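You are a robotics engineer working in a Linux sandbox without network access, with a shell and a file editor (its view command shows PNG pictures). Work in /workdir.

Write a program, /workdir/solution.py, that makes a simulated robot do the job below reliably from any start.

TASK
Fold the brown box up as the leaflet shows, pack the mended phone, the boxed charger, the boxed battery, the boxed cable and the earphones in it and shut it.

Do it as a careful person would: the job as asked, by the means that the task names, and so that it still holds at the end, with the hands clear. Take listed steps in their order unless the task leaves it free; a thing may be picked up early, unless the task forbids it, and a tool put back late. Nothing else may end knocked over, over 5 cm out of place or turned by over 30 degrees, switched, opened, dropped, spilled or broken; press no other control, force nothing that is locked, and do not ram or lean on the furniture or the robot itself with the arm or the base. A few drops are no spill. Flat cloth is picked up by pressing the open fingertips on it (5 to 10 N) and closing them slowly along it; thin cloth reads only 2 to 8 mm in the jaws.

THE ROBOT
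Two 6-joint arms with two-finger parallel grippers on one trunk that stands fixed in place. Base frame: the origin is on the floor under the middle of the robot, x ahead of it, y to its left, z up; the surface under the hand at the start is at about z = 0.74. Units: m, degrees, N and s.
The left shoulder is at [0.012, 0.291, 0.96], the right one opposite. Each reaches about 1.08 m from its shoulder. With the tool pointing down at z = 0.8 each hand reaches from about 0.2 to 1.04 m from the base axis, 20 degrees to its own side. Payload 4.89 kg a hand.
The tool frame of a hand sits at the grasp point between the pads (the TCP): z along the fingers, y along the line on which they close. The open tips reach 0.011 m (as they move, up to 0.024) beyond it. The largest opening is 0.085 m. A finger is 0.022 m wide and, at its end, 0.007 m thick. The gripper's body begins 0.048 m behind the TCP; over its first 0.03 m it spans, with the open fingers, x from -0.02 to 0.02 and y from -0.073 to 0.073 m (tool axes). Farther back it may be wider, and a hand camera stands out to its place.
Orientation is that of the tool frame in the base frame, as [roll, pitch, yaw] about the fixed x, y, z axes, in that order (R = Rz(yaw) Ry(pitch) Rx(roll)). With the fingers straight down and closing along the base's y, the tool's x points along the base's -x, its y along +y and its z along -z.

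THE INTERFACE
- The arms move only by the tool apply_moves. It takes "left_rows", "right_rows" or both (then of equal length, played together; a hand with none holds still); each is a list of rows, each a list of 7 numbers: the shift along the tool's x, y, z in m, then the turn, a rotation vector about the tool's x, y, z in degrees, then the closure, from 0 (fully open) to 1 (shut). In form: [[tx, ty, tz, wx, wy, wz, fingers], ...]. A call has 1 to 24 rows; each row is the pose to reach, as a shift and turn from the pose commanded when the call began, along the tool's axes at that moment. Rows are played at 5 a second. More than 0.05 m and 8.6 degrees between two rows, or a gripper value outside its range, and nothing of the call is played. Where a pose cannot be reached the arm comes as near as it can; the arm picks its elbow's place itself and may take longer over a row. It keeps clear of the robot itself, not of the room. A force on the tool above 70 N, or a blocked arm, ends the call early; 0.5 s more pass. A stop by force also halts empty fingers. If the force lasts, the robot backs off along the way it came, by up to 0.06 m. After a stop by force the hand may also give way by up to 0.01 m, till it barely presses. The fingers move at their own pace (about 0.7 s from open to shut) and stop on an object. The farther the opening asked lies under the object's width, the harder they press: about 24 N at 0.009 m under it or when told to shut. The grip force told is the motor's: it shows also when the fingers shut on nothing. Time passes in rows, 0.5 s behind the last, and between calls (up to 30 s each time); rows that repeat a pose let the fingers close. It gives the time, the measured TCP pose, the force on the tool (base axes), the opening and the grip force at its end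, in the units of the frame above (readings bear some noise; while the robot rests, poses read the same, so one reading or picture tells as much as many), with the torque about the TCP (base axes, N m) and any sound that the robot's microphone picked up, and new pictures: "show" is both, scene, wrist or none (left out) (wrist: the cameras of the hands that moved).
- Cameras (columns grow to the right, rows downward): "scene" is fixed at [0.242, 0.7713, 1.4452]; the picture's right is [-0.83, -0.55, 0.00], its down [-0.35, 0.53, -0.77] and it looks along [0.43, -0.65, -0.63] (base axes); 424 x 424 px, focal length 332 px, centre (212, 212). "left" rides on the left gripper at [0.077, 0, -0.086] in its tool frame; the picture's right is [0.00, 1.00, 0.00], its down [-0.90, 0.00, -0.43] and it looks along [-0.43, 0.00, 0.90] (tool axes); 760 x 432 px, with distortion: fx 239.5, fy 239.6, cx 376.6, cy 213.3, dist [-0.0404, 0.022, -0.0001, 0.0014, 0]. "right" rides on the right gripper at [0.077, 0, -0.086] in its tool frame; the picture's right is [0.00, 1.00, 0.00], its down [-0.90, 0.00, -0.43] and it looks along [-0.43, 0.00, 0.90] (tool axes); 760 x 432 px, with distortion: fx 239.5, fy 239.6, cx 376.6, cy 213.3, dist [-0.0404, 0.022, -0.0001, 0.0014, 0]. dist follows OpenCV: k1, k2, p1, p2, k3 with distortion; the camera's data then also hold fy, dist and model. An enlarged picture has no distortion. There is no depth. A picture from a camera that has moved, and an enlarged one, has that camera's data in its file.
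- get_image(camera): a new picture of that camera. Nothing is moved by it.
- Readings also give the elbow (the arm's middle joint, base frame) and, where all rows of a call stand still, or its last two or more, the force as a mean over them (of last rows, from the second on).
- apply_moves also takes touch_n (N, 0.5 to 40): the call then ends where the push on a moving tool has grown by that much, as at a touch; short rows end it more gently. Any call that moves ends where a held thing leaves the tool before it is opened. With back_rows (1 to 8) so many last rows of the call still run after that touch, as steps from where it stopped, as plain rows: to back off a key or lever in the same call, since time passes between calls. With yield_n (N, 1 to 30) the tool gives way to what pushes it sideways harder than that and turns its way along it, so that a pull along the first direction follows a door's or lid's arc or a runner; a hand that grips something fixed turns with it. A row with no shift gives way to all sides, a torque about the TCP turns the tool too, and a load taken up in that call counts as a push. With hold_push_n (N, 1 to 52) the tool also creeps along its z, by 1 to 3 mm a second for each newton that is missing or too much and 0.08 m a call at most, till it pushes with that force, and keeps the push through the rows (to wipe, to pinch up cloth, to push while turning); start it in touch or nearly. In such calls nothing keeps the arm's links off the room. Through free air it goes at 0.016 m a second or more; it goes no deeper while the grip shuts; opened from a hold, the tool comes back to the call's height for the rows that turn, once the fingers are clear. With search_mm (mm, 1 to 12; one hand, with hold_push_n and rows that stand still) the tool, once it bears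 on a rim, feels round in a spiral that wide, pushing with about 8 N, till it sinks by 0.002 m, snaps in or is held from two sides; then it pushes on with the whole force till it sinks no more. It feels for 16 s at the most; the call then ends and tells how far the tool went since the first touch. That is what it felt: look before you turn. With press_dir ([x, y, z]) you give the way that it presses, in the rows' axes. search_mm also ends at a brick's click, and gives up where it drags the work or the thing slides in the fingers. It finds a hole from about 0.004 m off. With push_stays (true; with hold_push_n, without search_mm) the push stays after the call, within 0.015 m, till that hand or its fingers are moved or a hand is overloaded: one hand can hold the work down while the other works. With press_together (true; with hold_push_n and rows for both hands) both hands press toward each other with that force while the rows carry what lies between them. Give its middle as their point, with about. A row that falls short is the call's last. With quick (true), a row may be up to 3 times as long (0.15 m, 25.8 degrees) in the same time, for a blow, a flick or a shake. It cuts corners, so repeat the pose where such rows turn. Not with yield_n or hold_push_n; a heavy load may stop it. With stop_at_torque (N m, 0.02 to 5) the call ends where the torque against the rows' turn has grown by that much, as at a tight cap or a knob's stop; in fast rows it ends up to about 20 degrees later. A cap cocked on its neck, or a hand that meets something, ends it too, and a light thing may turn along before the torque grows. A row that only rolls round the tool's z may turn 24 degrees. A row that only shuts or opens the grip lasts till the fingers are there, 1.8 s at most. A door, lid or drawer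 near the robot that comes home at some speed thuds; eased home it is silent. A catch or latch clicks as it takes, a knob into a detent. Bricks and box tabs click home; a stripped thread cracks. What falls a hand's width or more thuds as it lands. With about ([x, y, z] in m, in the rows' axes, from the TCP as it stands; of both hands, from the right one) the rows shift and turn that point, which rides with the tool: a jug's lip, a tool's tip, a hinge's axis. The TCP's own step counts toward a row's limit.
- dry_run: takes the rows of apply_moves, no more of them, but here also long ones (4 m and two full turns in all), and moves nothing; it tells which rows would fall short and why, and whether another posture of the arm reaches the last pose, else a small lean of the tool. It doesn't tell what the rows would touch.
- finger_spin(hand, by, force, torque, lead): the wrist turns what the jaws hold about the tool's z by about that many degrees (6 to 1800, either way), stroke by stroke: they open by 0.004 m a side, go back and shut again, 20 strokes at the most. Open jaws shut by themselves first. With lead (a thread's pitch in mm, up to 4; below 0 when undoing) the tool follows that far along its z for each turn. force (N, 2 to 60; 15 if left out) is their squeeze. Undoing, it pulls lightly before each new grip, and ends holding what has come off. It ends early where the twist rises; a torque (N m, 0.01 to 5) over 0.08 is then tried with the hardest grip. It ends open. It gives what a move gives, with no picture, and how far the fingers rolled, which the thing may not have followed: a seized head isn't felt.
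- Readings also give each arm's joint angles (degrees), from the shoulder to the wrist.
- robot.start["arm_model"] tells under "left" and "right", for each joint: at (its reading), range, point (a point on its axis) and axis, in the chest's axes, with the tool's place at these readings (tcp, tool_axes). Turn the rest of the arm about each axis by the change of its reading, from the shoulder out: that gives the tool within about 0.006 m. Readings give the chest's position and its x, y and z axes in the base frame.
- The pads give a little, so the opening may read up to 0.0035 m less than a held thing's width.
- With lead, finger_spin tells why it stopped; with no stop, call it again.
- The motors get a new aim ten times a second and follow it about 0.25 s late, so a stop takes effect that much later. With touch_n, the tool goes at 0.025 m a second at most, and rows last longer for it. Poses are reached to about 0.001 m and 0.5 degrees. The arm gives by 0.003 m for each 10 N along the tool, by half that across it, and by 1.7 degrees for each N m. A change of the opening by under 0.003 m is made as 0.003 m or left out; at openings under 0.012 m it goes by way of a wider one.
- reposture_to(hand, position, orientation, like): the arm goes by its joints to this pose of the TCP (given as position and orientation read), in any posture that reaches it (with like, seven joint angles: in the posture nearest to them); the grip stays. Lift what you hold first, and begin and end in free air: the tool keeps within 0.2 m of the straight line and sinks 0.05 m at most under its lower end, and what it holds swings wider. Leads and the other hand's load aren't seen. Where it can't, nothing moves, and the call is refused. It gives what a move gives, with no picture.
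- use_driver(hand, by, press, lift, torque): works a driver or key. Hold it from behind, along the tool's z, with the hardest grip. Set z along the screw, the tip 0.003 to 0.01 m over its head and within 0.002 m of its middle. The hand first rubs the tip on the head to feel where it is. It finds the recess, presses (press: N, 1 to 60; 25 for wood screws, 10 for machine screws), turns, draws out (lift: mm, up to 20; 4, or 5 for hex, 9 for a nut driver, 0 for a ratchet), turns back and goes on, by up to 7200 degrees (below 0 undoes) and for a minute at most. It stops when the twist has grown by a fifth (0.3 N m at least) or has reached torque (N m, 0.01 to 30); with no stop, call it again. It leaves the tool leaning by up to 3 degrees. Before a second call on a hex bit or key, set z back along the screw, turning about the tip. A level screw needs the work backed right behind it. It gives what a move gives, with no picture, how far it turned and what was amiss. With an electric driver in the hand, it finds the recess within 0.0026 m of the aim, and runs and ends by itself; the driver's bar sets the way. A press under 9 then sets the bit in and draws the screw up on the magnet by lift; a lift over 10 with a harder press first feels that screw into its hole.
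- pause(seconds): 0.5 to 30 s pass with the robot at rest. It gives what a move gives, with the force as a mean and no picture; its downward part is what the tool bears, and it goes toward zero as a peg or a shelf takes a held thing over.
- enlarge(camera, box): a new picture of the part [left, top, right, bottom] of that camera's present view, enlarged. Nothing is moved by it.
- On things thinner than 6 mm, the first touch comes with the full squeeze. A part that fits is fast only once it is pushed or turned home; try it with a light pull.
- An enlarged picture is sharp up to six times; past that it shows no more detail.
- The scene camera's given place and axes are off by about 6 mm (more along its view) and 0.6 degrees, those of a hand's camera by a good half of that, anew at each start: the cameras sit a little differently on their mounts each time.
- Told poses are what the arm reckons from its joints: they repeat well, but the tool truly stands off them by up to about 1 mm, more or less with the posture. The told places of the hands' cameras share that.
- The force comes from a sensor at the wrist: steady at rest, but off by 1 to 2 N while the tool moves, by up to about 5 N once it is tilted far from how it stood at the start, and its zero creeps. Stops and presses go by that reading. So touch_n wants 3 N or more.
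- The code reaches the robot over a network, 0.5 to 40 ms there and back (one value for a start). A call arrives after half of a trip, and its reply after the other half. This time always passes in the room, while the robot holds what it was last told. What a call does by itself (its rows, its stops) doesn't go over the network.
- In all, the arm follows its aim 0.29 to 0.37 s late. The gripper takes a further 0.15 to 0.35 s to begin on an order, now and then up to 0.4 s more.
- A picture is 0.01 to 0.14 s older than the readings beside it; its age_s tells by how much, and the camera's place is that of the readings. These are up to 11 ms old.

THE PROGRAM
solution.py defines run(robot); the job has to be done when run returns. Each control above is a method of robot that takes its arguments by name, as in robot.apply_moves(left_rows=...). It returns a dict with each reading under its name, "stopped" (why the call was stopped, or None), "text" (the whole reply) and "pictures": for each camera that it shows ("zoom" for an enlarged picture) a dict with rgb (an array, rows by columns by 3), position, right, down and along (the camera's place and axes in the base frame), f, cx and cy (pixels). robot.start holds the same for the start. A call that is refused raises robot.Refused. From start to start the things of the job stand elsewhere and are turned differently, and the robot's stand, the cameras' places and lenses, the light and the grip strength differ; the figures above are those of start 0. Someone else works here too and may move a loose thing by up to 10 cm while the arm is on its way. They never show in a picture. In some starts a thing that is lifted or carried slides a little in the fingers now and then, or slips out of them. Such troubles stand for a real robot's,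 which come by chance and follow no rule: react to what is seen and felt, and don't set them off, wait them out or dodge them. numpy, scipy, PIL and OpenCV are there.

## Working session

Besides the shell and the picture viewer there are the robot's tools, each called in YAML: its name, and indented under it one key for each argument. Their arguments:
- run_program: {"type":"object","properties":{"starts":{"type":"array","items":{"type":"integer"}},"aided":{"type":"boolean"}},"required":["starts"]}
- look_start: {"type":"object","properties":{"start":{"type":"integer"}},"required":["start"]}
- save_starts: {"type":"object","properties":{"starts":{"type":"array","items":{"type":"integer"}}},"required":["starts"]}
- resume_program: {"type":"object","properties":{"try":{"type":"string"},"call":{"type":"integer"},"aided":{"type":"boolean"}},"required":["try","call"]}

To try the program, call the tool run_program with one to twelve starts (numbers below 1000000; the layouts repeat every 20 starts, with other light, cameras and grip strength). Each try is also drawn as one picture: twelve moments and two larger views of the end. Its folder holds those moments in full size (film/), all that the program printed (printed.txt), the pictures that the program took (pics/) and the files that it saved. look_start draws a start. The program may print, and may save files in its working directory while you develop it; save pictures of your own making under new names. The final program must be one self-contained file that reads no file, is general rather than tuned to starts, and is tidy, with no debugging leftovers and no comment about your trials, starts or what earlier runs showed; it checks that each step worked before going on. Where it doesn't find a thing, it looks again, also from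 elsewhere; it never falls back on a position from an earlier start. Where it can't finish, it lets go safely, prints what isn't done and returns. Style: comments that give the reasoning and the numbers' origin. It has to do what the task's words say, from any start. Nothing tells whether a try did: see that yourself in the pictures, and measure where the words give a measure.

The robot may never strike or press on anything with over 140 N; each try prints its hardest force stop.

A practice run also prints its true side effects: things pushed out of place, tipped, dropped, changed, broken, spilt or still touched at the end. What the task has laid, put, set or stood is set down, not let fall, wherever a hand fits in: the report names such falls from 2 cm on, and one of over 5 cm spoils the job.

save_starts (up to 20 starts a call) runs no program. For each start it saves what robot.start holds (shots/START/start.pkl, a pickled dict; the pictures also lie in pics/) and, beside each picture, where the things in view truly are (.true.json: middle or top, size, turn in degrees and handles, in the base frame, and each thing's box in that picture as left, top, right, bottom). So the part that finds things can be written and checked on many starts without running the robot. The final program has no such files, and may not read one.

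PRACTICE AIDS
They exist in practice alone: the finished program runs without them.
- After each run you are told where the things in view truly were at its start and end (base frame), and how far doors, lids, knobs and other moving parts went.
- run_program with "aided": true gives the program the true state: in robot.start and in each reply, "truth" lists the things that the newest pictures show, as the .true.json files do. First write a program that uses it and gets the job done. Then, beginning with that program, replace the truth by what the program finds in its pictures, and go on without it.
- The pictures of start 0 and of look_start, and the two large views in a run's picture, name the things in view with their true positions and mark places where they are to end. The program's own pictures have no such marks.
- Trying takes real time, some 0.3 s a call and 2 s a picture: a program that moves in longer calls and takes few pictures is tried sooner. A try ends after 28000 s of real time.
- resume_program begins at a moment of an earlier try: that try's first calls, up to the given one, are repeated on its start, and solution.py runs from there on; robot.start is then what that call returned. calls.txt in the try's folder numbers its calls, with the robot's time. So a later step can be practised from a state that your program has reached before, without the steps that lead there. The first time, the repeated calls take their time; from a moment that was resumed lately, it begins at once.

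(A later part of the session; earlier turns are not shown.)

```bash
cd /workdir; cat src/i_plan.py src/k_job.py
```

```text
# ---------------------------------------------------------------------------------------------- planning

Plan = namedtuple('Plan', 'score hand variant pin')   # pin: the other hand's spot and tool axes in the box's frame
ENOUGH = 0.03   # gaps wider than this are all equally good, m

PIN_AXES = [(slope, lean(heading(way), slope) @ upright(heading(way + spin)))
            for slope in (25, 38, 50) for way in range(0, 360, 45) for spin in (90, -90, 0, 180)]


def pinning(box, pin, z=CARD + 4):
    (u, v), R = pin
    return box.pose([u, v, z], R)


class Planner:
    """Chooses hands, tool attitudes, routes and places for the box that keep clear of everything."""

    def __init__(self, arms, room):
        self.arms, self.room, self.pins = arms, room, {}

    def check(self, hand, poses, clutter=True):
        """The hulls, and each pose's margin to the arm's limits and the room; below zero is of no use."""
        balls, margin = self.arms[hand].hull(poses)
        return balls, np.minimum(margin, self.room.gap(balls, clutter))

    def follow(self, hand, poses, clutter=True):
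        """The same for poses to be gone through without letting go: one margin for all."""
        balls, margin = self.check(hand, poses, clutter)
        rolls = self.arms[hand].roll(np.array([q.p for q in poses]), np.array([q.R for q in poses]))
        return balls, margin.min() if len(poses) < 2 or abs(np.diff(rolls)).max() < 170 else -1.0

    @staticmethod
    def card_gap(balls, *boxes):
        """Each pose's gap between the hand and the panels that stand up."""
        rim = np.vstack([box.rim() for box in boxes])
        standing = cKDTree(np.vstack([rim[rim[:, 2] > TABLE + 0.012], [0, 0, -1]]))
        return (standing.query(balls[..., Arm.HAND, :])[0] - Arm.RADII[Arm.HAND]).min(-1) - CARD / 2000

    def pin_choices(self, step, box):
        """The pinning poses that clear the box's own walls, most upright first. They hold wherever the box is."""
        key = (step.name, tuple(round(box[name] / 20) for name in PANELS))
        if key not in self.pins:
            pins = [(slope, (spot, R)) for slope, R in PIN_AXES for spot in step.spots]
            balls = self.arms['left'].hull([pinning(box, pin) for _, pin in pins])[0]
            gap = self.card_gap(balls, box, box.but(step.result))
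            self.pins[key] = [(slope, pin) for (slope, pin), fits in zip(pins, gap > 0.006) if fits]
        return self.pins[key]

    def plan(self, step, box, pinned=None, first=False):
        """The best way to make a step, or None. pinned is the hand and the pin that are in place already."""
        if not step.supported(box, self.room):
            return None
        if step.spots is None:
            return self.plan_both(step, box)
        options = []
        for hand, (rank, variant) in itertools.product(HANDS, enumerate(step.variants)):
            balls, margin = self.follow(hand, step.keys(box, variant))
            if margin > 0:
                options.append((min(margin, ENOUGH) - 0.001 * rank, hand, variant, balls))
        options.sort(key=lambda option: -option[0])
        best, usable = None, {}
        for score, hand, variant, balls in options:
            other = OTHER[hand]
            if best and score + 0.008 * bool(pinned and pinned[0] == other) <= best.score:
                continue
            if other not in usable:
                choices = list(self.pin_choices(step, box))
                if pinned and pinned[0] == other and pinned[1][0] in step.spots:
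                    choices.append((-5, pinned[1]))
                hulls, margins = self.check(other, [pinning(box, pin) for _, pin in choices])
                above = self.check(other, [pinning(box, pin, 75) for _, pin in choices])[1]
                fits = np.flatnonzero(np.minimum(margins, above) > 0)
                usable[other] = [choices[k] for k in fits], hulls[fits], np.minimum(margins, above)[fits]
            choices, hulls, margins = usable[other]
            if not choices:
                continue
            apart = np.full(len(choices), np.inf)
            for radius in np.unique(Arm.RADII.round(2)):
                alike = Arm.RADII.round(2) == radius
                near = cKDTree(balls[:, alike].reshape(-1, 3)).query(hulls[:, 6:], distance_upper_bound=0.16)[0]
                apart = np.minimum(apart, (near - Arm.RADII[6:]).min(1) - Arm.RADII[alike].max())
            margins = np.minimum(margins, apart - 0.004)
            scores = np.minimum(margins, score) - 0.00025 * (np.array([slope for slope, _ in choices]) - 25)
            k = np.argmax(np.where(margins > 0, scores + 0.01 * np.minimum(margins, 0.06), -1))
            if margins[k] > 0 and (best is None or scores[k] > best.score):
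                best = Plan(scores[k], hand, variant, choices[k][1])
                if first and best.score > 0.008:
                    break
        return best

    def plan_both(self, step, box):
        best = None
        for rank, variant in enumerate(step.variants):
            keys = step.keys(box, variant)
            (left, one), (right, two) = (self.follow(hand, [key[hand] for key in keys]) for hand in HANDS)
            margin = min(one, two, gaps(left, Arm.RADII, right, Arm.RADII).min(), ENOUGH)
            if margin > 0 and (best is None or margin - 0.001 * rank > best.score):
                best = Plan(margin - 0.001 * rank, None, variant, None)
        return best

    def route(self, hand, a, b, others, box, clutter=True):
        """Poses from a to b that keep clear of the room, the other arm and the box, or None."""
        arm = self.arms[hand]

        def margins(poses):
            balls, margin = self.check(hand, poses, clutter)
            return np.min([margin, gaps(balls, Arm.RADII, others, Arm.RADII), self.card_gap(balls, box)], 0)

        needed = min(0.012, *(margins([a, b]) - 0.004))
        rest = self.rest(hand, box)
        for vias in ([], [rest]):
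            for height in (0, TABLE + 0.14, TABLE + 0.2, TABLE + 0.27):
                stops = [a] + [raised(q, height - q.p[2]) if q.p[2] < height else q for q in [a, *vias, b]] + [b]
                path = [pose for one, two in zip(stops, stops[1:]) if one is not two for pose in arm.line(one, two)]
                if margins(path).min() >= needed:
                    return path
        return None

    def rest(self, hand, box):
        """Where a hand waits: high, drawn in and away from the box."""
        arm = self.arms[hand]
        poses = [Pose(arm.base + 0.4 * heading(way) + Z * 0.08, upright(heading(way + 90)), OPEN)
                 for way in range(-40, 41, 10)]
        away = np.array([np.linalg.norm((q.p - box.world([40, 0, 0]))[:2]) for q in poses])
        return poses[np.argmax(np.minimum(away, 0.4) + 10 * np.minimum(self.check(hand, poses)[1], ENOUGH)
                               - 0.002 * abs(np.arange(-4, 5) - 2 * arm.inward))]

    def viewpoints(self, hand, others, box, eye, target, points, roll, leeway):
        """Camera poses near eye that look at the target: first those that show most points, at about that roll."""
        arm = self.arms[hand]
        home = unit((arm.base - eye) * [1, 1, 0])
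        asides = [home * k for k in (0, 0.06, 0.13, 0.22, 0.32)] + [np.cross(Z, home) * k for k in (-0.07, 0.07)]
        options = [(aside, aimed(eye + aside, target, heading(way))) for aside in asides for way in range(0, 360, 30)]
        balls, margins = self.check(hand, [pose for _, pose in options])
        margins = np.min([margins, gaps(balls, Arm.RADII, others, Arm.RADII), self.card_gap(balls, box)], 0)
        scored = []
        for (aside, pose), margin in zip(options, margins):
            if margin > 0.012:
                lens = pose.p + pose.R @ CAMERA
                rays = unit(points - lens)
                x, y, z = (rays @ pose.R @ CAMERA_AXES).T
                # The picture's limits and the open fingers in it, as slopes off the camera's axis.
                shown = (abs(x) < 1.4 * z) & (y > -0.83 * z) & (y < np.where(abs(x) < 0.3 * z, 0.55, 0.12) * z)
                ahead = rays @ (others - lens).T
                beside = np.sum((others - lens) ** 2, 1) - ahead ** 2
                shown &= ~((beside < Arm.RADII ** 2) & (ahead > 0)).any(1)
                cost = 1.5 * np.linalg.norm(aside) + abs(arm.roll(pose.p, pose.R) - roll) / leeway
                scored.append((shown.mean() - cost, pose))
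        return [pose for _, pose in sorted(scored, key=lambda entry: -entry[0])]

    def pressing(self, step, box):
        """The hand and the tool's axes, in the box's frame, for pressing the lid home."""
        options = [(hand, R, min(self.follow(hand, [step.press(box, R, lid) for lid in (45, 90)])[1], ENOUGH)
                    - slope / 3000) for hand in HANDS for slope, R in [(0, upright(X)), (0, upright(Y))] + PIN_AXES[:32]
                   if R[0, 2] >= -0.01]
        return max(options, key=lambda option: option[2])[:2]

    def workable(self, step, box, quick=False):
        """Whether a step can be made with 8 mm to spare; the quick test leaves the pinning hand out."""
        if quick and step.spots is not None:
            return step.supported(box, self.room) and any(
                self.follow(hand, step.keys(box, variant))[1] > 0.01 for hand in HANDS for variant in step.variants)
        plan = self.plan(step, box, first=True)
        return plan is not None and plan.score > 0.008

    def all_workable(self, box, steps, order=None):
        """The same for steps made one after the other. What fails moves to the front of order, for the next test."""
        states = list(itertools.accumulate((step.result for step in steps), Box.but, initial=box))
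        order = order or list(range(len(steps)))
        for quick in (True, False):
            for k in order:
                if not self.workable(steps[k], states[k], quick):
                    order.insert(0, order.pop(order.index(k)))
                    return False
        return True

    def relocation(self, box, steps, reach):
        """The nearest place at which all these steps can be made, and how to get the box there; or None.

        By an upright side the box can be turned as well. A flat blank follows dragging fingertips, but not round.
        """
        by_side = max(box['left side'], box['right side']) > 75
        middle = box.world([68, 0, 0])
        shifts = np.arange(-0.24, 0.241, 0.02)
        tries = sorted((np.hypot(dx, dy) + abs(spin) * 0.002, dx, dy, spin)
                       for dx in shifts for dy in shifts for spin in (range(-120, 121, 10) if by_side else [0]))
        order = list(range(len(steps)))
        for _, dx, dy, spin in itertools.takewhile(lambda entry: entry[0] <= reach, tries[1:]):
            x, y, _ = centre = middle + [dx, dy, 0] - 0.068 * heading(box['yaw'] + spin)
            goal = box.but({'x': x, 'y': y, 'yaw': box['yaw'] + spin})
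            if self.room.depth(centre) > 0.11 and self.room.box_gap(goal) > 0.015 \
                    and self.all_workable(goal, steps, order):
                found = self.slide(box, goal, by_side)
                if found:
                    return goal, *found, by_side
        return None

    def slide(self, box, goal, by_side):
        """A hand and its poses to slide the box to the goal, or None."""
        floor = min(0.008, self.room.box_gap(box) - 0.004)

        def between(a, b):
            start, end = a.world([68, 0, 0]), b.world([68, 0, 0])
            count = 2 + int(np.linalg.norm(end - start) / 0.015 + abs(b['yaw'] - a['yaw']) / 4)
            for k in np.linspace(0, 1, count)[1:]:
                yaw = a['yaw'] + k * (b['yaw'] - a['yaw'])
                x, y, _ = start + k * (end - start) - 0.068 * heading(yaw)
                yield a.but({'x': x, 'y': y, 'yaw': yaw})

        if by_side:
            holds = [(slope, ([0, side * 111.5, 22], lean(X, slope) @ upright(flip * Y), 0.0))
                     for side in (1, -1) for flip in (1, -1) for slope in (0, 25, -25) if box[named(side, 'side')] > 75]
        else:
            holds = [(0, ([68, 0, CARD], upright(jaws), OPEN)) for jaws in (X, -X, Y, -Y)]
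        half = box.but({key: (box[key] + goal[key]) / 2 for key in ('x', 'y', 'yaw')})
        detours = [half.but({'x': half['x'] + far * h[0], 'y': half['y'] + far * h[1]})
                   for far in (0.05, 0.1) for h in map(heading, range(0, 360, 45))]
        for stops in [[box, goal]] + [[box, via, goal] for via in detours]:
            way = [box] + [place for a, b in zip(stops, stops[1:]) for place in between(a, b)]
            if min(map(self.room.box_gap, way)) < floor:
                continue
            best = None
            for hand, (slope, hold) in itertools.product(HANDS, holds):
                poses = [place.pose(*hold) for place in way]
                margin = self.follow(hand, [raised(poses[0], 0.06), *poses, raised(poses[-1], 0.06)])[1]
                score = min(margin, ENOUGH) - abs(slope) / 3000
                if margin > 0.003 and (best is None or score > best[0]):
                    best = (score, hand, poses)
            if best:
                return best[1:]
        return None


# ---------------------------------------------------------------------------------------------- the job

class Job:
    """Looks, plans, acts and checks, step by step."""

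    def __init__(self, robot):
        self.rig = Rig(robot)
        self.planner = Planner(self.rig.arms, Bench())
        self.box = Box.flat(0.6, 0, 0)   # only the middle of the first search
        self.pinned = None               # the hand that pins the box down, and how
        self.seen_by = None              # the hand whose camera has seen the box since it was pinned

    # ---- getting about

    def way(self, hand, goal, clutter=True):
        return self.planner.route(hand, self.rig.at[hand], goal, self.rig.balls(OTHER[hand]), self.box, clutter)

    def travel(self, hand, goal, clutter=True):
        path = self.way(hand, goal, clutter)
        if path is None:
            raise Failed(f'there is no free way for the {hand} hand')
        self.rig.move(hand, *path, rest=1)

    def park(self, hand):
        if self.pinned and self.pinned[0] == hand:
            self.rise(hand)
        rest = self.planner.rest(hand, self.box)
        if np.linalg.norm(rest.p - self.rig.at[hand].p) > 0.08:
            self.travel(hand, rest)

    def rise(self, hand):
        """Let go of whatever card the hand has and go straight up until the fingertips are over the walls."""
        rig = self.rig
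        if self.pinned and self.pinned[0] == hand:
            self.pinned = None
        elif 0.5 < rig.width(hand) < 20 and rig.at[hand].w < rig.width(hand):
            rig.grip(hand, 32)
        low = TABLE + 0.105 - rig.at[hand].p[2]
        if low > 0:
            rig.play({hand: [raised(rig.at[hand], low)]}, 0.015, rest=1)
        rig.resync(hand)

    def look(self, hand, eye, target, points, roll=None):
        """A picture of the points from near eye."""
        rig = self.rig
        rolling = (rig.arms[hand].roll(*rig.at[hand][:2]), 1500) if roll is None else (roll, 150)
        for pose in self.planner.viewpoints(hand, rig.balls(OTHER[hand]), self.box, eye, target, points, *rolling)[:12]:
            path = self.way(hand, pose)
            if path:
                rig.move(hand, *path, rest=1)
                return rig.view(hand)
        raise Failed(f'the {hand} hand finds no place to look from')

    # ---- the first look round

    def find_blank(self):
        """Search the start pictures for the blank, then new ones from wherever the hands can look."""
        rig = self.rig
        views = [rig.view(camera, picture) for camera, picture in rig.robot.start['pictures'].items()]
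        for hand, way in ((None, 0), ('left', 30), ('right', -30), ('left', -10), ('right', 10)):
            if hand:
                target = rig.arms[hand].base * [1, 1, 0] + 0.6 * heading(way) + Z * TABLE
                views += [self.look(hand, target - 0.25 * heading(way) + 0.4 * Z, target, target[None])]
                self.park(hand)
                views += [rig.view('scene')]
            guesses = search_box(views, self.box, 0.6, range(0, 360, 5))
            box, _ = max((fit_box(views, guess) for guess in guesses), key=lambda fit: fit[1])
            box, share = fit_box(views, box, calibrate=True)
            if share > 0.6:
                self.box = box
                return views
        raise Failed('the flat box was not found')

    def locate(self, views, box, creases=()):
        """The box fitted to the views; if it is not where it was, it is searched for in a hand's breadth round it."""
        fits = [fit_box(views, box, creases)]
        if fits[0][1] < 0.7:
            fits += [fit_box(views, guess, creases)
                     for guess in search_box(views, box, 0.16, box['yaw'] + np.arange(-45, 46, 5))]
        return max(fits, key=lambda fit: fit[1])

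    def calibrate(self, hand):
        """Find the error of a hand camera's mount: turned about, it shifts the blank the other way."""
        for _ in range(3):
            middle, rim = self.box.world([50, 0, 0]), self.box.rim()
            home = unit((self.rig.arms[hand].base - middle) * [1, 1, 0])
            views = [self.look(hand, middle + back * home + height * Z, middle, rim, roll)
                     for back, height, roll in ((0.16, 0.33, 0), (0.03, 0.29, 110), (0.03, 0.29, -110))]
            self.box = self.locate(views[-1:], self.box)[0]
            for _ in range(2):
                self.box = fit_box(views, self.box, calibrate=True)[0]
            # Had the blank been moved between the pictures, each would put it somewhere else.
            singles = [fit_box([view], self.box) for view in views]
            if all(share > 0.6 and moved(box, self.box) < 0.002 for box, share in singles):
                return views
            self.rig.mounts[hand] = np.zeros(6)
        raise Failed(f'the pictures of the {hand} camera do not agree')

    def look_beyond(self, hand, bearing):
        """Two pictures 4 cm apart of what stands behind or beside the blank; shut fingers hide less of it."""
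        middle = self.box.world([50, 0, 0])
        home = unit((self.rig.arms[hand].base - middle) * [1, 1, 0])
        eye, back = middle + 0.18 * home + 0.33 * Z, turn(Z, bearing) @ home
        pair = []
        for shift in np.outer((-0.02, 0.02), np.cross(Z, back)):
            self.travel(hand, aimed(eye + shift, eye + shift - 0.38 * back - 0.33 * Z, back)._replace(w=0.0))
            self.rig.wait(1)
            pair.append(self.rig.view(hand))
        return pair

    def survey(self):
        """Find the blank, set the hand cameras right on it, and map what the arms have to keep clear of."""
        views = self.find_blank()
        pairs = [self.look_beyond('left', bearing) for bearing in (0, 45)]
        views += [pair[0] for pair in pairs] + self.calibrate('left')
        self.park('left')
        self.planner.room = Room(views, pairs, self.box)
        views += self.calibrate('right')
        mat = self.planner.room.mat
        views += [self.look('right', (mat.mean(0) + self.box.world([0, 0, 0])) / 2 + 0.36 * Z, mat.mean(0), mat)]
        self.park('right')
        self.planner.room = Room(views + [self.rig.view('scene')], pairs, self.box)


    # ---- folding

    def inspect(self, hand, step, acted=False):
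        """Look where the box lies and, after a try at the step, how far the step's creases have come."""
        creases = [name for name in step.result if acted]
        states = [step.result, *step.mishaps, {name: self.box[name] for name in step.result}]
        wanted = np.isin(RIM_PANEL, [list(PANELS).index(name) for name in step.result])
        points = np.vstack([self.box.rim()[::4], self.box.rim()[wanted], self.box.but(step.result).rim()[wanted]])
        target = self.box.world(step.focus)
        for viewer, aside in ((hand, 0), (hand, 0.08 * Z), (hand, 0.15 * heading(self.box['yaw'] + 180) + 0.1 * Z)):
            view = self.look(viewer, self.box.world(step.eye) + aside, target, points)
            box = self.box
            for _ in range(2 if acted else 1):
                if acted:
                    box = read_creases(view, box, creases, states)
                box, share = self.locate([view], box, creases)
            if share > 0.6:
                self.box = box
                return
        raise Failed('the box is not to be seen')

    def pin(self, hand, pin):
        """Press a fingertip on the box. 30 N holds it against the edge preloads, which are up to 16 N."""
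        rig = self.rig
        self.travel(hand, pinning(self.box, pin, 75))
        rig.touch(hand, pinning(self.box, pin, 14), 5, 0.005) or rig.touch(hand, pinning(self.box, pin, -3))
        if rig.measured(hand).p[2] > pinning(self.box, pin, 14).p[2]:
            raise Failed('the finger that was to hold the box came down on something else')
        rig.push(hand, -Z, 30, 12)
        self.pinned = hand, pin

    def attempt(self, step, plan):
        """One try at a step: pin the box, have the working hand look for itself, and go."""
        hand, other = plan.hand, OTHER[plan.hand]
        if not (self.pinned and self.pinned[0] == other and self.pinned[1] is plan.pin):
            self.park(hand)
            if self.pinned:
                self.rise(other)
            self.pin(other, plan.pin)
            self.seen_by = None
        if self.seen_by != hand:
            before = self.box
            self.inspect(hand, step)
            if moved(before, self.box) > 0.008:
                raise Failed('the box has been moved')
        self.travel(hand, step.keys(self.box, plan.variant)[0])
        step.do(self, hand, plan.variant)

    def make(self, stage, later):
        """Make the steps of a stage, the one with most room first, each until a picture shows it done."""
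        todo, tries = list(stage), 0
        while todo:
            plans = [(self.planner.plan(step, self.box, self.pinned), step) for step in todo]
            plan, step = max(plans, key=lambda entry: entry[0].score if entry[0] else -1)
            tries += 1
            if tries > 5:
                raise Failed(f'the {step.name} would not fold')
            if plan is None or (plan.score < 0.004 and tries == 1):
                self.relocate(todo, later)
                continue
            try:
                self.attempt(step, plan)
            except Failed as trouble:
                print(f'{step.name}: {trouble}')
                for hand in HANDS:
                    self.rise(hand)
                self.park(OTHER[plan.hand])
            self.inspect(plan.hand, step, acted=True)
            self.seen_by = plan.hand
            if step.done(self.box):
                todo.remove(step)
                tries = 0

    def relocate(self, steps, later):
        """Slide the box to where there is room for these steps, and if possible for the later ones too."""
        rig = self.rig
        for hand in HANDS:
            self.park(hand)
        found = self.planner.relocation(self.box, steps + later, 0.12) or self.planner.relocation(self.box, steps, 0.5)
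        if found is None:
            return
        hand, poses, by_side = found[1:]
        self.travel(hand, raised(poses[0], 0.06)._replace(w=40.0 if by_side else OPEN))
        if by_side:
            if rig.touch(hand, poses[0]._replace(w=40.0), 5, 0.005):
                self.rise(hand)
            else:
                rig.grip(hand, 0)
                rig.play({hand: poses[1:]}, 0.008, rest=2)
                self.box = found[0]
                rig.grip(hand, 40)
        else:
            rig.touch(hand, raised(poses[0], -0.008), 4, 0.004)
            start = rig.at[hand]
            rig.play({hand: [start]}, rest=5, hold_push_n=12)
            start = rig.at[hand]
            rig.play({hand: [pose._replace(p=pose.p + Z * (start.p - pose.p)[2]) for pose in poses[1:]]},
                     0.005, rest=3, hold_push_n=12)
            self.box = found[0]
        self.rise(hand)
        self.inspect(hand, steps[0])
        self.seen_by = hand

    def fold(self):
        stages, shut = leaflet(), Shut()
        for index, stage in enumerate(stages):
            self.make(stage, [step for steps in stages[index + 1:] for step in steps] + [shut])
        # Where both hands can shut the box, either can also pack it; and it is best moved while it is empty.
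        if not self.planner.workable(shut, self.box):
            self.relocate([shut], [])
        for hand in HANDS:
            self.park(hand)

    # ---- shutting

    def shut(self):
        rig, step = self.rig, Shut()
        for _ in range(5):
            if self.box['lid'] < 55:
                plan = self.planner.plan(step, self.box)
                if plan is None:
                    self.relocate([step], [])
                    continue
                try:
                    for hand, pose in step.keys(self.box, plan.variant)[0].items():
                        self.travel(hand, pose)
                    step.carry(self, plan.variant)
                except Failed as trouble:
                    print(f'lid: {trouble}')
                for hand in HANDS:
                    self.park(hand)
            else:
                hand, R = self.planner.pressing(step, self.box)
                first = self.box['lid'] - 14
                self.travel(hand, step.press(self.box, R, first))
                rig.play({hand: [step.press(self.box, R, lid) for lid in np.linspace(first, 91.5, 12)[1:]]},
                         rest=2, touch_n=15)
                rig.wait(7)
                self.rise(hand)
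            hand = self.planner.pressing(step, self.box)[0]
            self.inspect(hand, step, acted=True)
            self.park(hand)
            if step.done(self.box):
                return
        raise Failed('the lid does not stay shut')
```

```bash
cd /workdir; cat dev/prim.py dev/e1.py dev/e6.py; cat dev/lib.py | head -95; cat dev/core.py dev/show.py dev/x1.py
```

```text
def tipz(w): return 9.6+13.8*np.sqrt(max(0,1-(w/85.)**2))**1.0 if w<85 else 9.6
def G(w): return float(np.clip(1-w/85.,0,1))
def rz(a): return rot(Z,a)
class P(B):
    def pose(s,pt,R,w=0,side=0):
        """pt: box mm of the finger's inner bottom edge (side +-1) or of the tip's middle (0); R in box axes"""
        q=np.array(pt,float)-R@np.array([0,side*w/2,tipz(w)])
        return (s.W(*q),s.Q@R,G(w))
    def hold(s,h,u,v,R,n=30,z=110):
        s.move(**{h:[s.pose((u,v,z),R),s.pose((u,v,15),R)]})
        s.move(**{h:(s.c[h][0]-Z*0.025,)},touch_n=5,v=0.002)
        s.move(**{h:(None,)},hold=6,hold_push_n=n,push_stays=True,press_dir=list(s.c[h][1].T@-Z))
    def unhold(s,h,z=0.1):
        s.move(**{h:(s.c[h][0]+Z*z,)}); s.sync(h)
    def ang(s,tag,cams=('scene',),names=None,pic=None):
        A={}
        for c in cams:
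            r=s.zoom(pic,(20,0,20),0.25) if c=='scene' else s.look(c,pic and pic+'_'+c)
            for q in r.get('truth') or []:
                if 'now' in q: A[''.join(w[0] for w in q['name'].replace('brown box ','').split())]=q['now']
                if q['name']=='brown box': A['box']=(np.round(s.L(q['centre'])).tolist(),q['yaw'],q['tilt'])
        print(tag,' '.join(f'{k}={v}' for k,v in A.items() if (names is None and (k=='box' or abs(v)>0.5)) or (names and k in names)))
        return A
    def lift(s,h,hinge,out,L,R0,to=55,n=12):
        """hinge: box point on the crease (z=0), out: unit vector from crease to free edge"""
        hinge=np.array(hinge,float); out=np.array(out,float)
        side=np.sign(R0[:,1]@out); R=rot(np.cross(Z,out),3)@R0
        e=hinge+out*(L+6)
        s.move(**{h:[s.pose(e+Z*70,R,85,side),s.pose(e+Z*10,R,85,side)]})
        s.move(**{h:(s.c[h][0]-Z*0.02,)},touch_n=3,v=0.002)
        f0=s.F(h)
        for k in range(3):
            s.move(**{h:(None,)},hold=11 if k==0 else 5,hold_push_n=n,press_dir=list(s.c[h][1].T@s.Q@-out),push_stays=True)
            if (s.F(h)-f0)@s.Q@out>0.75*n: break
        p0=s.c[h][0]; o=s.Q@out
        way=[(p0+(-o*(L*(1-np.cos(a))+1.5*np.sin(a))+Z*(L*np.sin(a)+1.5*(1-np.cos(a))))/1000,) for a in np.radians(np.linspace(0,to,19)[1:])]
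        s.move(**{h:way}); 
        return R,side
    def side(s,h,sv_,stay=False):
        out=np.array([0,sv_,0.]); hinge=out*111.5
        R,side=s.lift(h,hinge,out,45,DOWN,to=35)
        def pt(d,z): return s.pose(hinge+out*d+Z*z,R,85,side)
        s.move(**{h:[pt(54,25)]},v=0.01); s.sync(h)
        way=[pt(54,2)]
        for a in np.radians(np.arange(12,81,6)): way.append(pt(45*np.cos(a)+1.5*np.sin(a)-1.5,max(2,min(45*np.sin(a)-8,28))))
        way+=[pt(-20,28),pt(-33,24),pt(-35,9)]
        s.move(**{h:way},v=0.008,hold=1); s.r.pause(seconds=7)
        if stay: return pt
        s.move(**{h:[pt(-30,30),pt(20,35),pt(20,70)]},v=0.012); s.sync(h)
    def ear(s,h,su,sv_,R,peak=148,start=-58,z=8,r=35):
        H=np.array([su*78.2,sv_*111.5,0])
        def pt(f,z):
            r=np.interp(f,[30,110],[44,28]); f=np.radians(f); d=np.array([su*np.cos(f),-sv_*np.sin(f),0]); n=np.array([su*np.sin(f),sv_*np.cos(f),0])
            return s.pose(H+r*d+n*(1.5+11*abs(n@R[:,0])+7*abs(n@R[:,1]))+Z*z,R)
        s.move(**{h:[pt(start,70),pt(start,z)]})
        s.move(**{h:[pt(f,z) for f in np.linspace(start,peak,17)[1:]]},hold=2,touch_n=10); s.r.pause(seconds=5); s.ang('peak',[h],[('l' if sv_>0 else 'r')+('f' if su<0 else 'b')+'e'])
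        s.move(**{h:[pt(f,z) for f in np.linspace(peak,60,6)[1:]]+[pt(60,70)]})
    def square(s,h,sv_,R):
        s.move(**{h:[s.pose((0,sv_*140,70),R),s.pose((0,sv_*140,25),R)]})
        s.move(**{h:s.pose((0,sv_*119,25),R)},v=0.002,touch_n=3); s.say('square')
        s.move(**{h:[s.pose((0,sv_*140,25),R),s.pose((0,sv_*140,70),R)]})
    def fold(s,h,hinge,out,L,R0,n=14,name=None,wait=7):
        hinge=np.array(hinge,float); out=np.array(out,float)
        R,side=s.lift(h,hinge,out,L,R0,to=35,n=n); s.ang('lift',[h],[name])
        def pt(d,z): return s.pose(hinge+out*d+Z*z,R,85,side)
        s.move(**{h:[pt(L+9,L*0.55)]},v=0.01); s.sync(h); s.ang('rel',[h],[name])
        way=[pt(L+9,2)]
        top=L*0.62
        for a in np.radians(np.arange(12,81,6)): way.append(pt(L*np.cos(a)+1.5*np.sin(a)-1.5,max(2,min(L*np.sin(a)-8,top))))
        way+=[pt(-L*0.44,top),pt(-L*0.73,top*0.86),pt(-L*0.78,L*0.2)]
        s.move(**{h:way},v=0.008,hold=1); s.r.pause(seconds=wait); s.say('peak'); s.ang('peak',[h],[name])
        s.move(**{h:[pt(-L*0.67,L*0.67),pt(20,L*0.78),pt(20,70)]},v=0.012); s.sync(h); s.ang('rest',[h],[name])
    def reframe(s):
        s.ang('box',['scene'],['box']); b=s.T['brown box']; s.C=np.array(b['centre'][:2]+[0.74]); s.Q=rz(b['yaw']+90)
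    def over(s,h,hinge,out,L,R0,name=None,wait=7,a0=14):
        hinge=np.array(hinge,float); out=np.array(out,float)
        side=np.sign(R0[:,1]@out); R=rot(np.cross(Z,out),3)@R0
        def pt(d,z): return s.pose(hinge+out*d+Z*z,R,85,side)
        s.move(**{h:[pt(L+9,60),pt(L+9,4.5)]})
        r=s.move(**{h:pt(L-8,4.5)},v=0.002,touch_n=3)
        tip=s.L(s.pos(h))+R@np.array([0,side*42.5,9.6]); d=(tip-hinge)@out; print('touch',r['stopped'] is not None,d)
        hinge=hinge+out*(d-L*np.cos(np.radians(a0))-0.4)
        way=[]; top=L*0.62
        for a in np.radians(np.arange(a0,81,6)): way.append(pt(L*np.cos(a)+1.5*np.sin(a)-1.5,max(4.5,min(L*(np.sin(a)-np.sin(np.radians(a0)))+4.5-3*np.sin(a),top))))
        way+=[pt(-L*0.44,top),pt(-L*0.73,top*0.86),pt(-L*0.78,L*0.2)]
        s.move(**{h:way},v=0.008,hold=1); s.r.pause(seconds=wait); s.say('peak'); s.ang('peak',[h],[name])
        s.move(**{h:[pt(-L*0.67,L*0.67),pt(20,L*0.78),pt(20,70)]},v=0.012); s.sync(h); s.ang('rest',[h],[name])
    def fold2(s,h,hinge,out,L,R0,n,peak,name,wait=7):
        hinge=np.array(hinge,float); out=np.array(out,float)
        R,side=s.lift(h,hinge,out,L,R0,to=35,n=n)
        def pt(d,z): return s.pose(hinge+out*d+Z*z,R,85,side)
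        s.move(**{h:[pt(L+9,L*0.55)]},v=0.01); s.sync(h); a0=13
        s.move(**{h:[pt(L+9,4.5)]})
        r=s.move(**{h:pt(L-8,4.5)},v=0.002,touch_n=3)
        tip=s.L(s.pos(h))+R@np.array([0,side*42.5,9.6]); d=(tip-hinge)@out
        hinge=hinge+out*(d-L*np.cos(np.radians(a0))-0.4)
        way=[]; top=L*0.62
        for a in np.radians(np.arange(a0,81,6)): way.append(pt(L*np.cos(a)+1.5*np.sin(a)-1.5,max(4.5,min(L*(np.sin(a)-np.sin(np.radians(a0)))+4.5-3*np.sin(a),top))))
        if peak>150: way+=[pt(-L*0.44,top),pt(-L*0.73,top*0.86),pt(-L*0.78,L*0.2)]; back=[pt(-L*0.67,L*0.67)]
        else: a=np.radians(peak); way+=[pt((top-1.5)/np.tan(a)+1.5/np.sin(a),top)]; back=[]
        s.move(**{h:way},v=0.008,hold=1); s.r.pause(seconds=wait); s.ang(f'{d:.1f} peak',[h],[name])
        s.move(**{h:back+[pt(28,L*0.7),pt(28,70)]},v=0.012); s.sync(h); s.ang('rest',[h],[name])
    def backup(b,lean):
        def q(bw,w,back=0,l=3):
            R=rot(Y,-(bw+l))@rot(X,-lean)@rot(Y,5+20*bw/90)@DOWN
            return (b.W(*(onlid(bw,l,70,34*np.cos(np.radians(lean)))+[0,-107+34*np.sin(np.radians(lean)),0]-R[:,2]*back)),b.Q@R,G(w))
        b.move(right=[q(0,30,80,0),q(0,30,0,0)]); b.move(right=q(0,0,0,0),hold=4); b.say('grip')
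        b.move(right=[q(a,0) for a in np.linspace(0,87,16)[1:]]); b.say('up'); b.r.pause(seconds=7)
        b.move(right=[q(a,0,l=0) for a in np.linspace(87,48,8)[1:]])
        b.move(right=q(48,30,l=0),hold=3); b.move(right=q(48,30,80,l=0))
def onlid(bw,l,s,n):
    a=np.radians([bw,bw+l,bw+l+90]); d=lambda a:np.array([np.cos(a),0,np.sin(a)])
    return np.array([81.5,0,1.5])+45.3*d(a[0])+s*d(a[1])+n*d(a[2])
def run(robot):
    b=P(robot); b.frame()
    RL=rot(X,-25)@rz(-90)@DOWN; RR=rot(X,25)@rz(90)@DOWN
    b.hold('left',0,70,RL)
    b.side('right',-1)
    b.unhold('left'); b.move(left=b.pose((0,200,150),DOWN,85))
    b.hold('right',0,-40,RR,z=80)
    b.side('left',1)
    b.ear('left',-1,1,rz(-90)@DOWN)
    b.ear('left',1,1,rz(-90)@DOWN); b.square('left',1,rz(-90)@DOWN); b.ang('ears',['left'])
    b.unhold('right'); b.move(right=b.pose((0,-200,150),rz(90)@DOWN))
    b.hold('left',30,55,RL,z=90)
    b.ear('right',1,-1,rz(90)@DOWN)
    b.ear('right',-1,-1,rz(90)@DOWN); b.square('right',-1,rz(90)@DOWN); b.ang('ears',['right','scene'],pic='a')
    h='right'; out=-X; hinge=out*81.5; b.C=np.array(b.T['brown box']['centre'][:2]+[0.74])
    R,side=b.lift(h,hinge,out,96,rz(90)@DOWN,to=36,n=9); b.ang('lift',['scene'],['fw','wt','iw'])
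    def pt(d,z): return b.pose(hinge+out*d+Z*z,R,85,side)
    b.move(right=pt(105,52),v=0.01); b.sync(h); b.ang('rel',['scene'],['fw','wt','iw'])
    b.move(right=[pt(104,2)])
    way=[pt(93*np.cos(a),max(2,min(96*np.sin(a)-9,82))) for a in np.radians(np.arange(7,86,4))]
    b.move(right=way,v=0.008); b.ang('up',['scene']); print(b.T['brown box'])
def run(robot):
    b=P(robot); b.C=np.array([0.541,-0.013,0.74]); b.Q=rz(1.2)
    RL=rot(X,-25)@rz(-90)@DOWN; RR=rot(X,25)@rz(90)@DOWN
    b.hold('left',225,55,RL,z=80); b.reframe()
    b.over('right',(280.3,-20,0),X,36.7,rz(90)@DOWN,name='lf')
    b.unhold('left')
    b.hold('left',-10,60,RL,z=100); b.reframe()
    N=['bw','l','lf','rlw','llw']
    h='right'; hinge=np.array([81.5,-20,0]); out=X; L=200
    R,side=b.lift(h,hinge,out,L,rz(90)@DOWN,to=30,n=5); b.say('lift'); b.ang('lift',['scene',h],N)
    def pt(d,z): return b.pose(hinge+out*d+Z*z,R,85,side)
    for a1,a2 in ((30,50),(50,70),(70,90)):
        b.move(right=[pt(L*np.cos(a)-1,L*np.sin(a)-np.interp(np.degrees(a),[30,60],[0,15])) for a in np.radians(np.linspace(a1,a2,6)[1:])]); b.say(str(a2)); b.ang('up',['scene',h],N)
    robot.pause(seconds=5)
    b.move(right=[pt(L*np.cos(a)+5,L*np.sin(a)-12) for a in np.radians(np.linspace(90,35,12)[1:])]); b.ang('rest',['scene',h],N,pic='a')
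import numpy as np, pickle, cv2
from PIL import Image
from scipy.spatial.transform import Rotation as Ro
np.set_printoptions(precision=4,suppress=True,linewidth=200)
def Rm(o): return Ro.from_euler('xyz',o,degrees=True).as_matrix()
def rot(ax,deg):
    ax=np.array(ax,float); return Ro.from_rotvec(ax/np.linalg.norm(ax)*np.radians(deg)).as_matrix()
X,Y,Z=np.eye(3)
DOWN=np.diag([-1.,1,-1])
HANDS=('left','right')
def interp(a,b,n):
    rv=Ro.from_matrix(a[1].T@b[1]).as_rotvec()
    return [(a[0]+(b[0]-a[0])*k/n,a[1]@Ro.from_rotvec(rv*k/n).as_matrix(),b[2]) for k in range(1,n+1)]
class B:
    def __init__(s,robot):
        s.r=robot; s.last=robot.start
        s.c={h:(np.array(robot.start[h+'_position']),Rm(robot.start[h+'_orientation']),0. if robot.start[h+'_grip_width']>0.08 else 1-robot.start[h+'_grip_width']/0.085 if robot.start[h+'_grip_width']>0.004 else 1.) for h in HANDS}
        s.T={}; s.k=0; s.note(robot.start)
        for h in HANDS: s.sync(h,True)
        if 'scene' not in robot.start.get('pictures',{}):
            r=robot.get_image(camera='scene'); s.scene=r['pictures']['scene']; s.note(r)
    def note(s,r):
        s.last={**s.last,**r}
        if s.k!=None:
            for k in r:
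                if 'sound' in k or 'hear' in k: print('SOUND',k,r[k])
            for l in r.get('text','').split('\n'):
                pass
        for t in r.get('truth') or []: s.T[t['name'].replace('brown box ','')]=t
    def pos(s,h): return np.array(s.last[h+'_position'])
    def F(s,h): return np.array(s.last[h+'_ft_force'])
    def sync(s,h,loaded=False):
        R=Rm(s.last[h+'_orientation']); p=s.pos(h)
        if loaded: p=p-R@(np.array([2e-4,2e-4,3e-4])*(R.T@s.F(h))); R=s.c[h][1]
        s.c[h]=(p,R,s.c[h][2])
    def move(s,v=0.04,w=8,hold=0,**kw):
        ways={h:kw.pop(h) for h in HANDS if h in kw}
        for h in ways:
            if not isinstance(ways[h],list): ways[h]=[ways[h]]
        N=max(len(x) for x in ways.values()); P={h:[] for h in ways}; cur={h:s.c[h] for h in ways}
        for i in range(N):
            nxt={}; n=1
            for h in ways:
                q=ways[h][min(i,len(ways[h])-1)]; q=tuple(q)+(None,)*(3-len(q))
                q=tuple(cur[h][j] if q[j] is None else q[j] for j in range(3)); nxt[h]=(np.array(q[0],float),q[1],q[2])
                n=max(n,int(np.ceil(max(np.linalg.norm(q[0]-cur[h][0])/v,np.degrees(Ro.from_matrix(cur[h][1].T@q[1]).magnitude())/w)-1e-6)))
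            for h in ways: P[h]+=interp(cur[h],nxt[h],n); cur[h]=nxt[h]
        for h in ways: P[h]+=[P[h][-1]]*hold
        n=len(next(iter(P.values())))
        for i in range(0,n,24):
            a={}
            for h in ways:
                p0,R0,_=s.c[h]
                a[h+'_rows']=[[float(x) for x in list(R0.T@(q-p0))+list(np.degrees(Ro.from_matrix(R0.T@Q).as_rotvec()))+[g]] for q,Q,g in P[h][i:i+24]]
            r=s.r.apply_moves(**a,**kw); s.note(r)
            for h in ways:
                s.c[h]=P[h][min(n,i+24)-1]
                e=np.linalg.norm(s.pos(h)-s.c[h][0])
                if r['stopped'] or 'yield_n' in kw: s.sync(h)
                elif 'hold_push_n' in kw: s.sync(h,True)
                elif e>0.005+0.0004*np.linalg.norm(s.F(h)): print('SHORT',h,round(e,4),[l for l in r['text'].split('\n') if 'short' in l or 'reach' in l]); s.sync(h)
            if r['stopped']:
                print('STOP',r['stopped'][:90]) if 'as was asked' not in r['stopped'] or kw.get('touch_n',0)>5 else 0; break
        return r
    def frame(s):
        b=s.T['brown box']; s.C=np.array(b['centre']); s.C[2]=0.74
        d=np.array(s.T['left side']['pivot'])-np.array(s.T['right side']['pivot']) if 'right side' in s.T and 'left side' in s.T and s.fresh else None
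        a=b['yaw']+90 if d is None else np.degrees(np.arctan2(d[1],d[0]))-90
        s.Q=rot(Z,a)
    fresh=True
    def W(s,u,v,z): return s.C+s.Q@np.array([u,v,z])/1000
    def L(s,p): return s.Q.T@(np.array(p)-s.C)*1000
    def look(s,cam='scene',name=None,box=None):
        r=s.r.get_image(camera=cam) if box is None else s.r.enlarge(camera=cam,box=box); s.note(r)
        if name: sv(r,name,cam if box is None else 'zoom')
        return r
    def zoom(s,name,c=(0,0,20),half=0.2):
        p=getattr(s,'scene',None) or s.r.start['pictures']['scene']
        d=s.W(*c)-np.array(p['position']); z=d@np.array(p['along']); u=p['f']*(d@np.array(p['right']))/z+p['cx']; v=p['f']*(d@np.array(p['down']))/z+p['cy']; h=p['f']*half/z
        return s.look('scene',name,[int(u-h),int(v-h),int(u+h),int(v+h)])
    def say(s,tag,r=None):
        t=tag+' '
        for h in HANDS: t+=f"{h[0]}:{np.round(s.L(s.pos(h)),1)} F{np.round(s.Q.T@s.F(h),1)} w{s.last[h+'_grip_width']*1000:.1f} "
        if r is not None:
            t+='\n    '+' '.join(f"{''.join(w[0] for w in q['name'].replace('brown box ','').split())}={q['now']:.0f}" for q in r.get('truth') or [] if 'now' in q)
            for q in r.get('truth') or []:
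                if q['name']=='brown box': t+=f" box{np.round(s.L(q['centre']))} yaw{q['yaw']} tilt{q['tilt']}"
        print(t)
def sv(r,n,c='zoom'):
    p=r['pictures'][c]; Image.fromarray(p['rgb']).save(n+'.png'); pickle.dump(p,open(n+'.pkl','wb'))
import glob,pickle,json,time,sys
from PIL import Image
for f in sorted(glob.glob('/workdir/src/[a-y]_*.py')): exec(compile(open(f).read(),f,'exec'))
np.set_printoptions(precision=4,suppress=True,linewidth=200)
def start(s): return pickle.load(open(f'/workdir/shots/{s}/start.pkl','rb'))
def truth(s):
    T={}
    for c in ['scene','left','right']:
        for t in json.load(open(f'/workdir/shots/{s}/pics/000_{c}.true.json'))['things']: T.setdefault(t['name'],t)
    return T
def truebox(T):
    b=T['brown box']; C=np.array(b['centre'][:2]); A=[];B=[]
    for n,t in T.items():
        k={'left side':(0,111.5),'right side':(0,-111.5),'front wall':(-81.5,0),'back wall':(81.5,0)}.get(n[10:])
        if k and 'pivot' in t: A.append(k); B.append(t['pivot'][:2])
    A=np.array(A+[(0,0)])/1000; B=np.array(B+[C]); a=A-A.mean(0); c=B-B.mean(0)
    th=np.degrees(np.arctan2((a[:,0]*c[:,1]-a[:,1]*c[:,0]).sum(),(a*c).sum())) if len(A)>2 else b['yaw']+90
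    C=B.mean(0)-turn(Z,th)[:2,:2]@A.mean(0)
    box=Box.flat(C[0],C[1],th)
    for n,t in T.items():
        k=n[10:].replace('lid wing','wing').replace('lid flap','flap')
        if 'now' in t and k in PANELS: box[k]=t['now']
    return box
def overlay(view,box,scale=1):
    im=view.rgb.copy(); im[view.hidden>0]//=2; im[...,2][view.hidden>0]+=60
    im=cv2.resize(im,None,fx=scale,fy=scale,interpolation=cv2.INTER_CUBIC)
    _,_,px,n=outline_points(view,box); off=find_edges(view,px,n,2)
    for p,o in zip(px,off): cv2.circle(im,tuple(np.round((p+.5)*scale-.5).astype(int)),1,(0,255,0) if abs(o)<1.2 else (255,0,0),-1)
    return im
def loadviews(path,s):
    D=pickle.load(open(path,'rb')); m={c:np.zeros(6) for c in('left','right','scene')}; S=start(s%20); arms={h:Arm(S,h) for h in HANDS}; V=[]
    for c,p,at in D:
        v=View(p,c,m)
        for h in HANDS:
            sh=slice(0,16) if h==c else slice(None); v.hide(arms[h].hull([Pose(*at[h])])[0][0][sh],Arm.RADII[sh])
        V.append(v)
    return V
def err(b,tb): return np.round([(b['x']-tb['x'])*1000,(b['y']-tb['y'])*1000,wrap(b['yaw']-tb['yaw'])],1)
def loadlog(path):
    L=pickle.load(open(path+'/log.pkl','rb')); s=int(path.split('start')[1].split('_')[0])%20; S=start(s); arms={h:Arm(S,h) for h in HANDS}
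    m={k:v.copy() for k,v in L[-1]['mounts'].items()}
    for e in L:
        p=dict(e['picture']); p['rgb']=cv2.imdecode(np.frombuffer(p['rgb'],np.uint8),-1); c=e['camera']; v=View(p,c,m)
        for h in HANDS:
            sh=slice(0,16) if h==c else slice(None); v.hide(arms[h].hull([Pose(*e['at'][h])])[0][0][sh],Arm.RADII[sh])
        e['view']=v; e['box']=Box(e['box'])
    return L,arms
class Fake:
    """kinematic stand-in for the robot: blank pictures, exact moves"""
TRUEROOM={0:(.39,-.59),2:(.43,-.62),3:(.336,-.59),4:(.336,-.71),5:(.44,-.60),6:(.29,-.68),8:(.34,-.68),9:(.336,-.70),10:(.385,-.655),11:(.44,-.64),12:(.43,-.62),13:(.435,-.56),14:(.335,-.65),15:(.385,-.62),16:(.488,-.56),17:(.39,-.62),18:(.488,-.59),19:(.34,-.55)}
def roomof(path):
    L,arms=loadlog(path); n=[i for i,e in enumerate(L) if e['by'][-1]=='survey' and e['camera']=='scene'][-1]
    V=[e['view'] for e in L[:n+1]]; pair=[e['view'] for e in L if 'look_beyond' in e['by']]; V=[v for v in V if v not in pair[1::2]]
    return Room(V,list(zip(pair[::2],pair[1::2])),L[n]['box']),L[n]['box'],arms
def rough(s):
    S=start(s)
    class Rb: start=S
    rig=Rig(Rb); b=truebox(truth(s)); import os
    V=loadviews(f'runs/044_start{s}/survey.pkl',s) if os.path.exists(f'runs/044_start{s}') else [rig.view(c,S['pictures'][c]) for c in ('left','right','scene')]
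    R=Room(V,[(V[0],V[0])],b)
    if s in TRUEROOM: R.front=(X,TRUEROOM[s][0]); R.wall=(Y,TRUEROOM[s][1])
    return R,b,rig.arms
def drawroom(R,V,boxes=(),scale=2):
    g=R.grid; im=np.dstack([R.agreed(np.array([v.from_above(v.rgb[...,k],g) for v in V]),0.5) for k in range(3)]).astype('u1')
    for n,d in (R.front,R.wall): im[abs(R.spots@n-d)<0.002]=(255,0,0)
    im[abs(R.free)<0.005]=(0,255,0)
    for p in R.tall.data[:-1]:
        c=np.round(g.cells(p)).astype(int)
        if (c>=0).all() and (c<g.size).all(): im[c[1],c[0]]=(255,0,255) if p[2]>TABLE+0.3 else (0,0,255)
    for b in boxes:
        for c in np.round(g.cells(b.rim())).astype(int): im[c[1],c[0]]=(255,255,0)
    return cv2.resize(np.ascontiguousarray(im.transpose(1,0,2)[::-1,::-1][90:370,40:430]),None,fx=scale,fy=scale,interpolation=cv2.INTER_NEAREST)
exec(open('/workdir/dev/core.py').read())
L,arms=loadlog(sys.argv[1]); ims=[]
for t in sys.argv[2:]:
    i=min(range(len(L)),key=lambda i:abs(L[i]['t']-float(t))); e=L[i]; b=L[min(i+1,len(L)-1)]['box']
    im=overlay(e['view'],b); cv2.putText(im,f"{i} {e['t']} {e['camera']}",(5,20),0,0.6,(255,255,0),2); ims.append(im if im.shape[1]==760 else cv2.resize(im,(760,432)))
if len(ims)%2: ims.append(ims[0]*0)
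Image.fromarray(np.vstack([np.hstack(ims[i:i+2]) for i in range(0,len(ims),2)])).save('pics/t.png')
def run(robot):
    job=resume(robot); rig=job.rig; st=Ears(-1); h='right'; R=job.box.axes.T@rig.at[h].R; print(R.round(2))
    R=min(st.variants,key=lambda v:angle_between(v,R)); K=['right side','right front ear']
    say(job,h,'start',K)
    for a in (-30,0,15,30,45,55,65,75,85,100,120,148):
        s=rig.play({h:[st.behind(job.box,R,-1,a,8)]},0.005,touch_n=25); say(job,h,f'{a} {bool(s)}',K)
```

```bash
cd /workdir; cat runs/049_start0/printed.txt; grep -n "" runs/049_start0/calls.txt | awk 'NR>=95 && NR<=175' | cut -c1-170
```

```text
58 survey front [1. 0.] 0.388 wall -0.591 tall 2641 err=[0.4, 0.2],-0.4 
78 left side by left score 30 pin (35, -70) 25
125   after l err=[1.5, -1.4],-0.2 ls=89/88 lfe=-37/-0 lbe=-39/-37
125 right side by right score 27 pin (35, 70) 25
180   after r err=[0.1, -0.7],-0.5 rs=89/88 rfe=-39/-0 rbe=-38/-38
180 right ears by right score 36 pin (35, 70) 25
237   after r err=[0.4, 0.1],-0.6 rs=89/89 rfe=85/86 rbe=88/87
237 left ears by left score 6 pin (0, -40) 25
left ears: the left front ear caught on something
282   after l err=[1.2, -1.2],-0.2 ls=84/82 lfe=45/46 lbe=99/-37
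282 left ears by left score 2 pin (0, -40) 25
330   after l err=[1.4, -1.1],-0.2 ls=90/88 lfe=84/85 lbe=100/-37
330 front wall by left score 32 pin (0, -40) 25
front wall: the front wall did not come up
361   after l err=[1.0, -1.3],-0.4 fw=5/0 wt=85/-0 iw=85/0 ls=89/88 lfe=83/85 lbe=100/-37 rs=89/88 rfe=85/86
361 front wall by right score 28 pin (35, 40) 25
front wall: the wall top was not under the finger
420   after r err=[0.5, -0.1],0.1 fw=4/0 wt=90/-0 iw=90/0 ls=90/88 lfe=83/85 lbe=100/-37 rs=88/88 rfe=81/86
420 front wall by right score 28 pin (35, 40) 25
front wall: the wall top was not under the finger
494   after r err=[-0.4, 0.1],-0.2 fw=95/0 wt=90/-0 iw=90/0 ls=91/88 lfe=84/85 lbe=100/-37 rs=89/88 rfe=82/86
494 right wing by right score 15 pin (160, 70) 25
552   after r err=[-0.5, 1.0],0.0 fw=95/0 wt=90/-0 iw=90/0 lbe=100/-37 rw=52/58
583 relocated [-40. -19.] -0 cpu 3 err=[0.4, 0.2],-0.3 fw=95/0 wt=90/-0 iw=90/0 lbe=100/-37
583 flap by right score 24 pin (160, 70) 25
647   after r err=[1.0, 0.1],-0.1 fw=95/0 wt=90/-0 iw=90/0 f=57/7 lbe=100/-37
647 flap by right score 32 pin (160, 70) 25
679   after r err=[-0.3, 1.2],-0.4 fw=95/0 wt=90/-0 iw=90/0 f=73/7 lbe=100/-37
679 flap by right score 32 pin (160, 70) 25
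710   after r err=[0.0, 1.0],-0.0 fw=95/0 wt=90/-0 iw=90/0 f=74/7 lbe=100/-37
710 flap by right score 32 pin (160, 70) 25
742   after r err=[-0.3, 1.0],-0.3 fw=95/0 wt=90/-0 iw=90/0 f=74/7 lbe=100/-36
FAILED the flap would not fold
95:95 236.7 s get_image
96:96 240.6 s apply_moves
97:97 245.2 s apply_moves
98:98 249.9 s apply_moves
99:99 253.1 s apply_moves
100:100 254.8 s apply_moves
101:101 258.0 s apply_moves
102:102 261.5 s apply_moves
103:103 261.5 s get_image
104:104 263.8 s apply_moves
105:105 264.9 s apply_moves
106:106 267.3 s apply_moves
107:107 272.9 s apply_moves
108:108 274.8 s apply_moves
109:109 276.8 s apply_moves
110:110 280.1 s apply_moves
111:111 282.2 s apply_moves
112:112 282.2 s get_image
113:113 287.2 s apply_moves
114:114 291.3 s apply_moves
115:115 294.5 s apply_moves
116:116 296.3 s apply_moves
117:117 299.5 s apply_moves
118:118 302.8 s apply_moves
119:119 302.8 s get_image
120:120 305.0 s apply_moves
121:121 306.2 s apply_moves
122:122 308.7 s apply_moves
123:123 313.4 s apply_moves
124:124 319.9 s pause
125:125 321.9 s apply_moves
126:126 323.8 s apply_moves
127:127 326.4 s apply_moves
128:128 327.6 s apply_moves
129:129 329.7 s apply_moves
130:130 329.7 s get_image
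131:131 336.6 s apply_moves
132:132 337.6 s apply_moves
133:133 339.7 s apply_moves
134:134 342.8 s apply_moves
135:135 347.0 s apply_moves
136:136 348.4 s apply_moves
137:137 349.5 s apply_moves
138:138 352.1 s apply_moves
139:139 354.2 s apply_moves
140:140 356.2 s apply_moves
141:141 359.5 s apply_moves
142:142 361.2 s apply_moves
143:143 361.2 s get_image
144:144 368.4 s apply_moves
145:145 371.7 s apply_moves
146:146 373.3 s apply_moves
147:147 376.6 s apply_moves
148:148 380.7 s apply_moves
149:149 380.7 s get_image
150:150 382.4 s apply_moves
151:151 382.4 s get_image
152:152 386.3 s apply_moves
153:153 388.0 s apply_moves
154:154 391.4 s apply_moves
155:155 395.9 s apply_moves
156:156 397.7 s apply_moves
157:157 399.4 s apply_moves
158:158 401.0 s apply_moves
159:159 403.1 s apply_moves
160:160 404.5 s apply_moves
161:161 405.6 s apply_moves
162:162 407.0 s apply_moves
163:163 409.0 s apply_moves
164:164 411.1 s apply_moves
165:165 413.4 s apply_moves
166:166 418.1 s apply_moves
167:167 420.5 s apply_moves
168:168 420.6 s get_image
169:169 430.4 s apply_moves
170:170 435.9 s apply_moves
171:171 439.2 s apply_moves
172:172 440.9 s apply_moves
173:173 444.2 s apply_moves
174:174 447.4 s apply_moves
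175:175 447.5 s get_image
```

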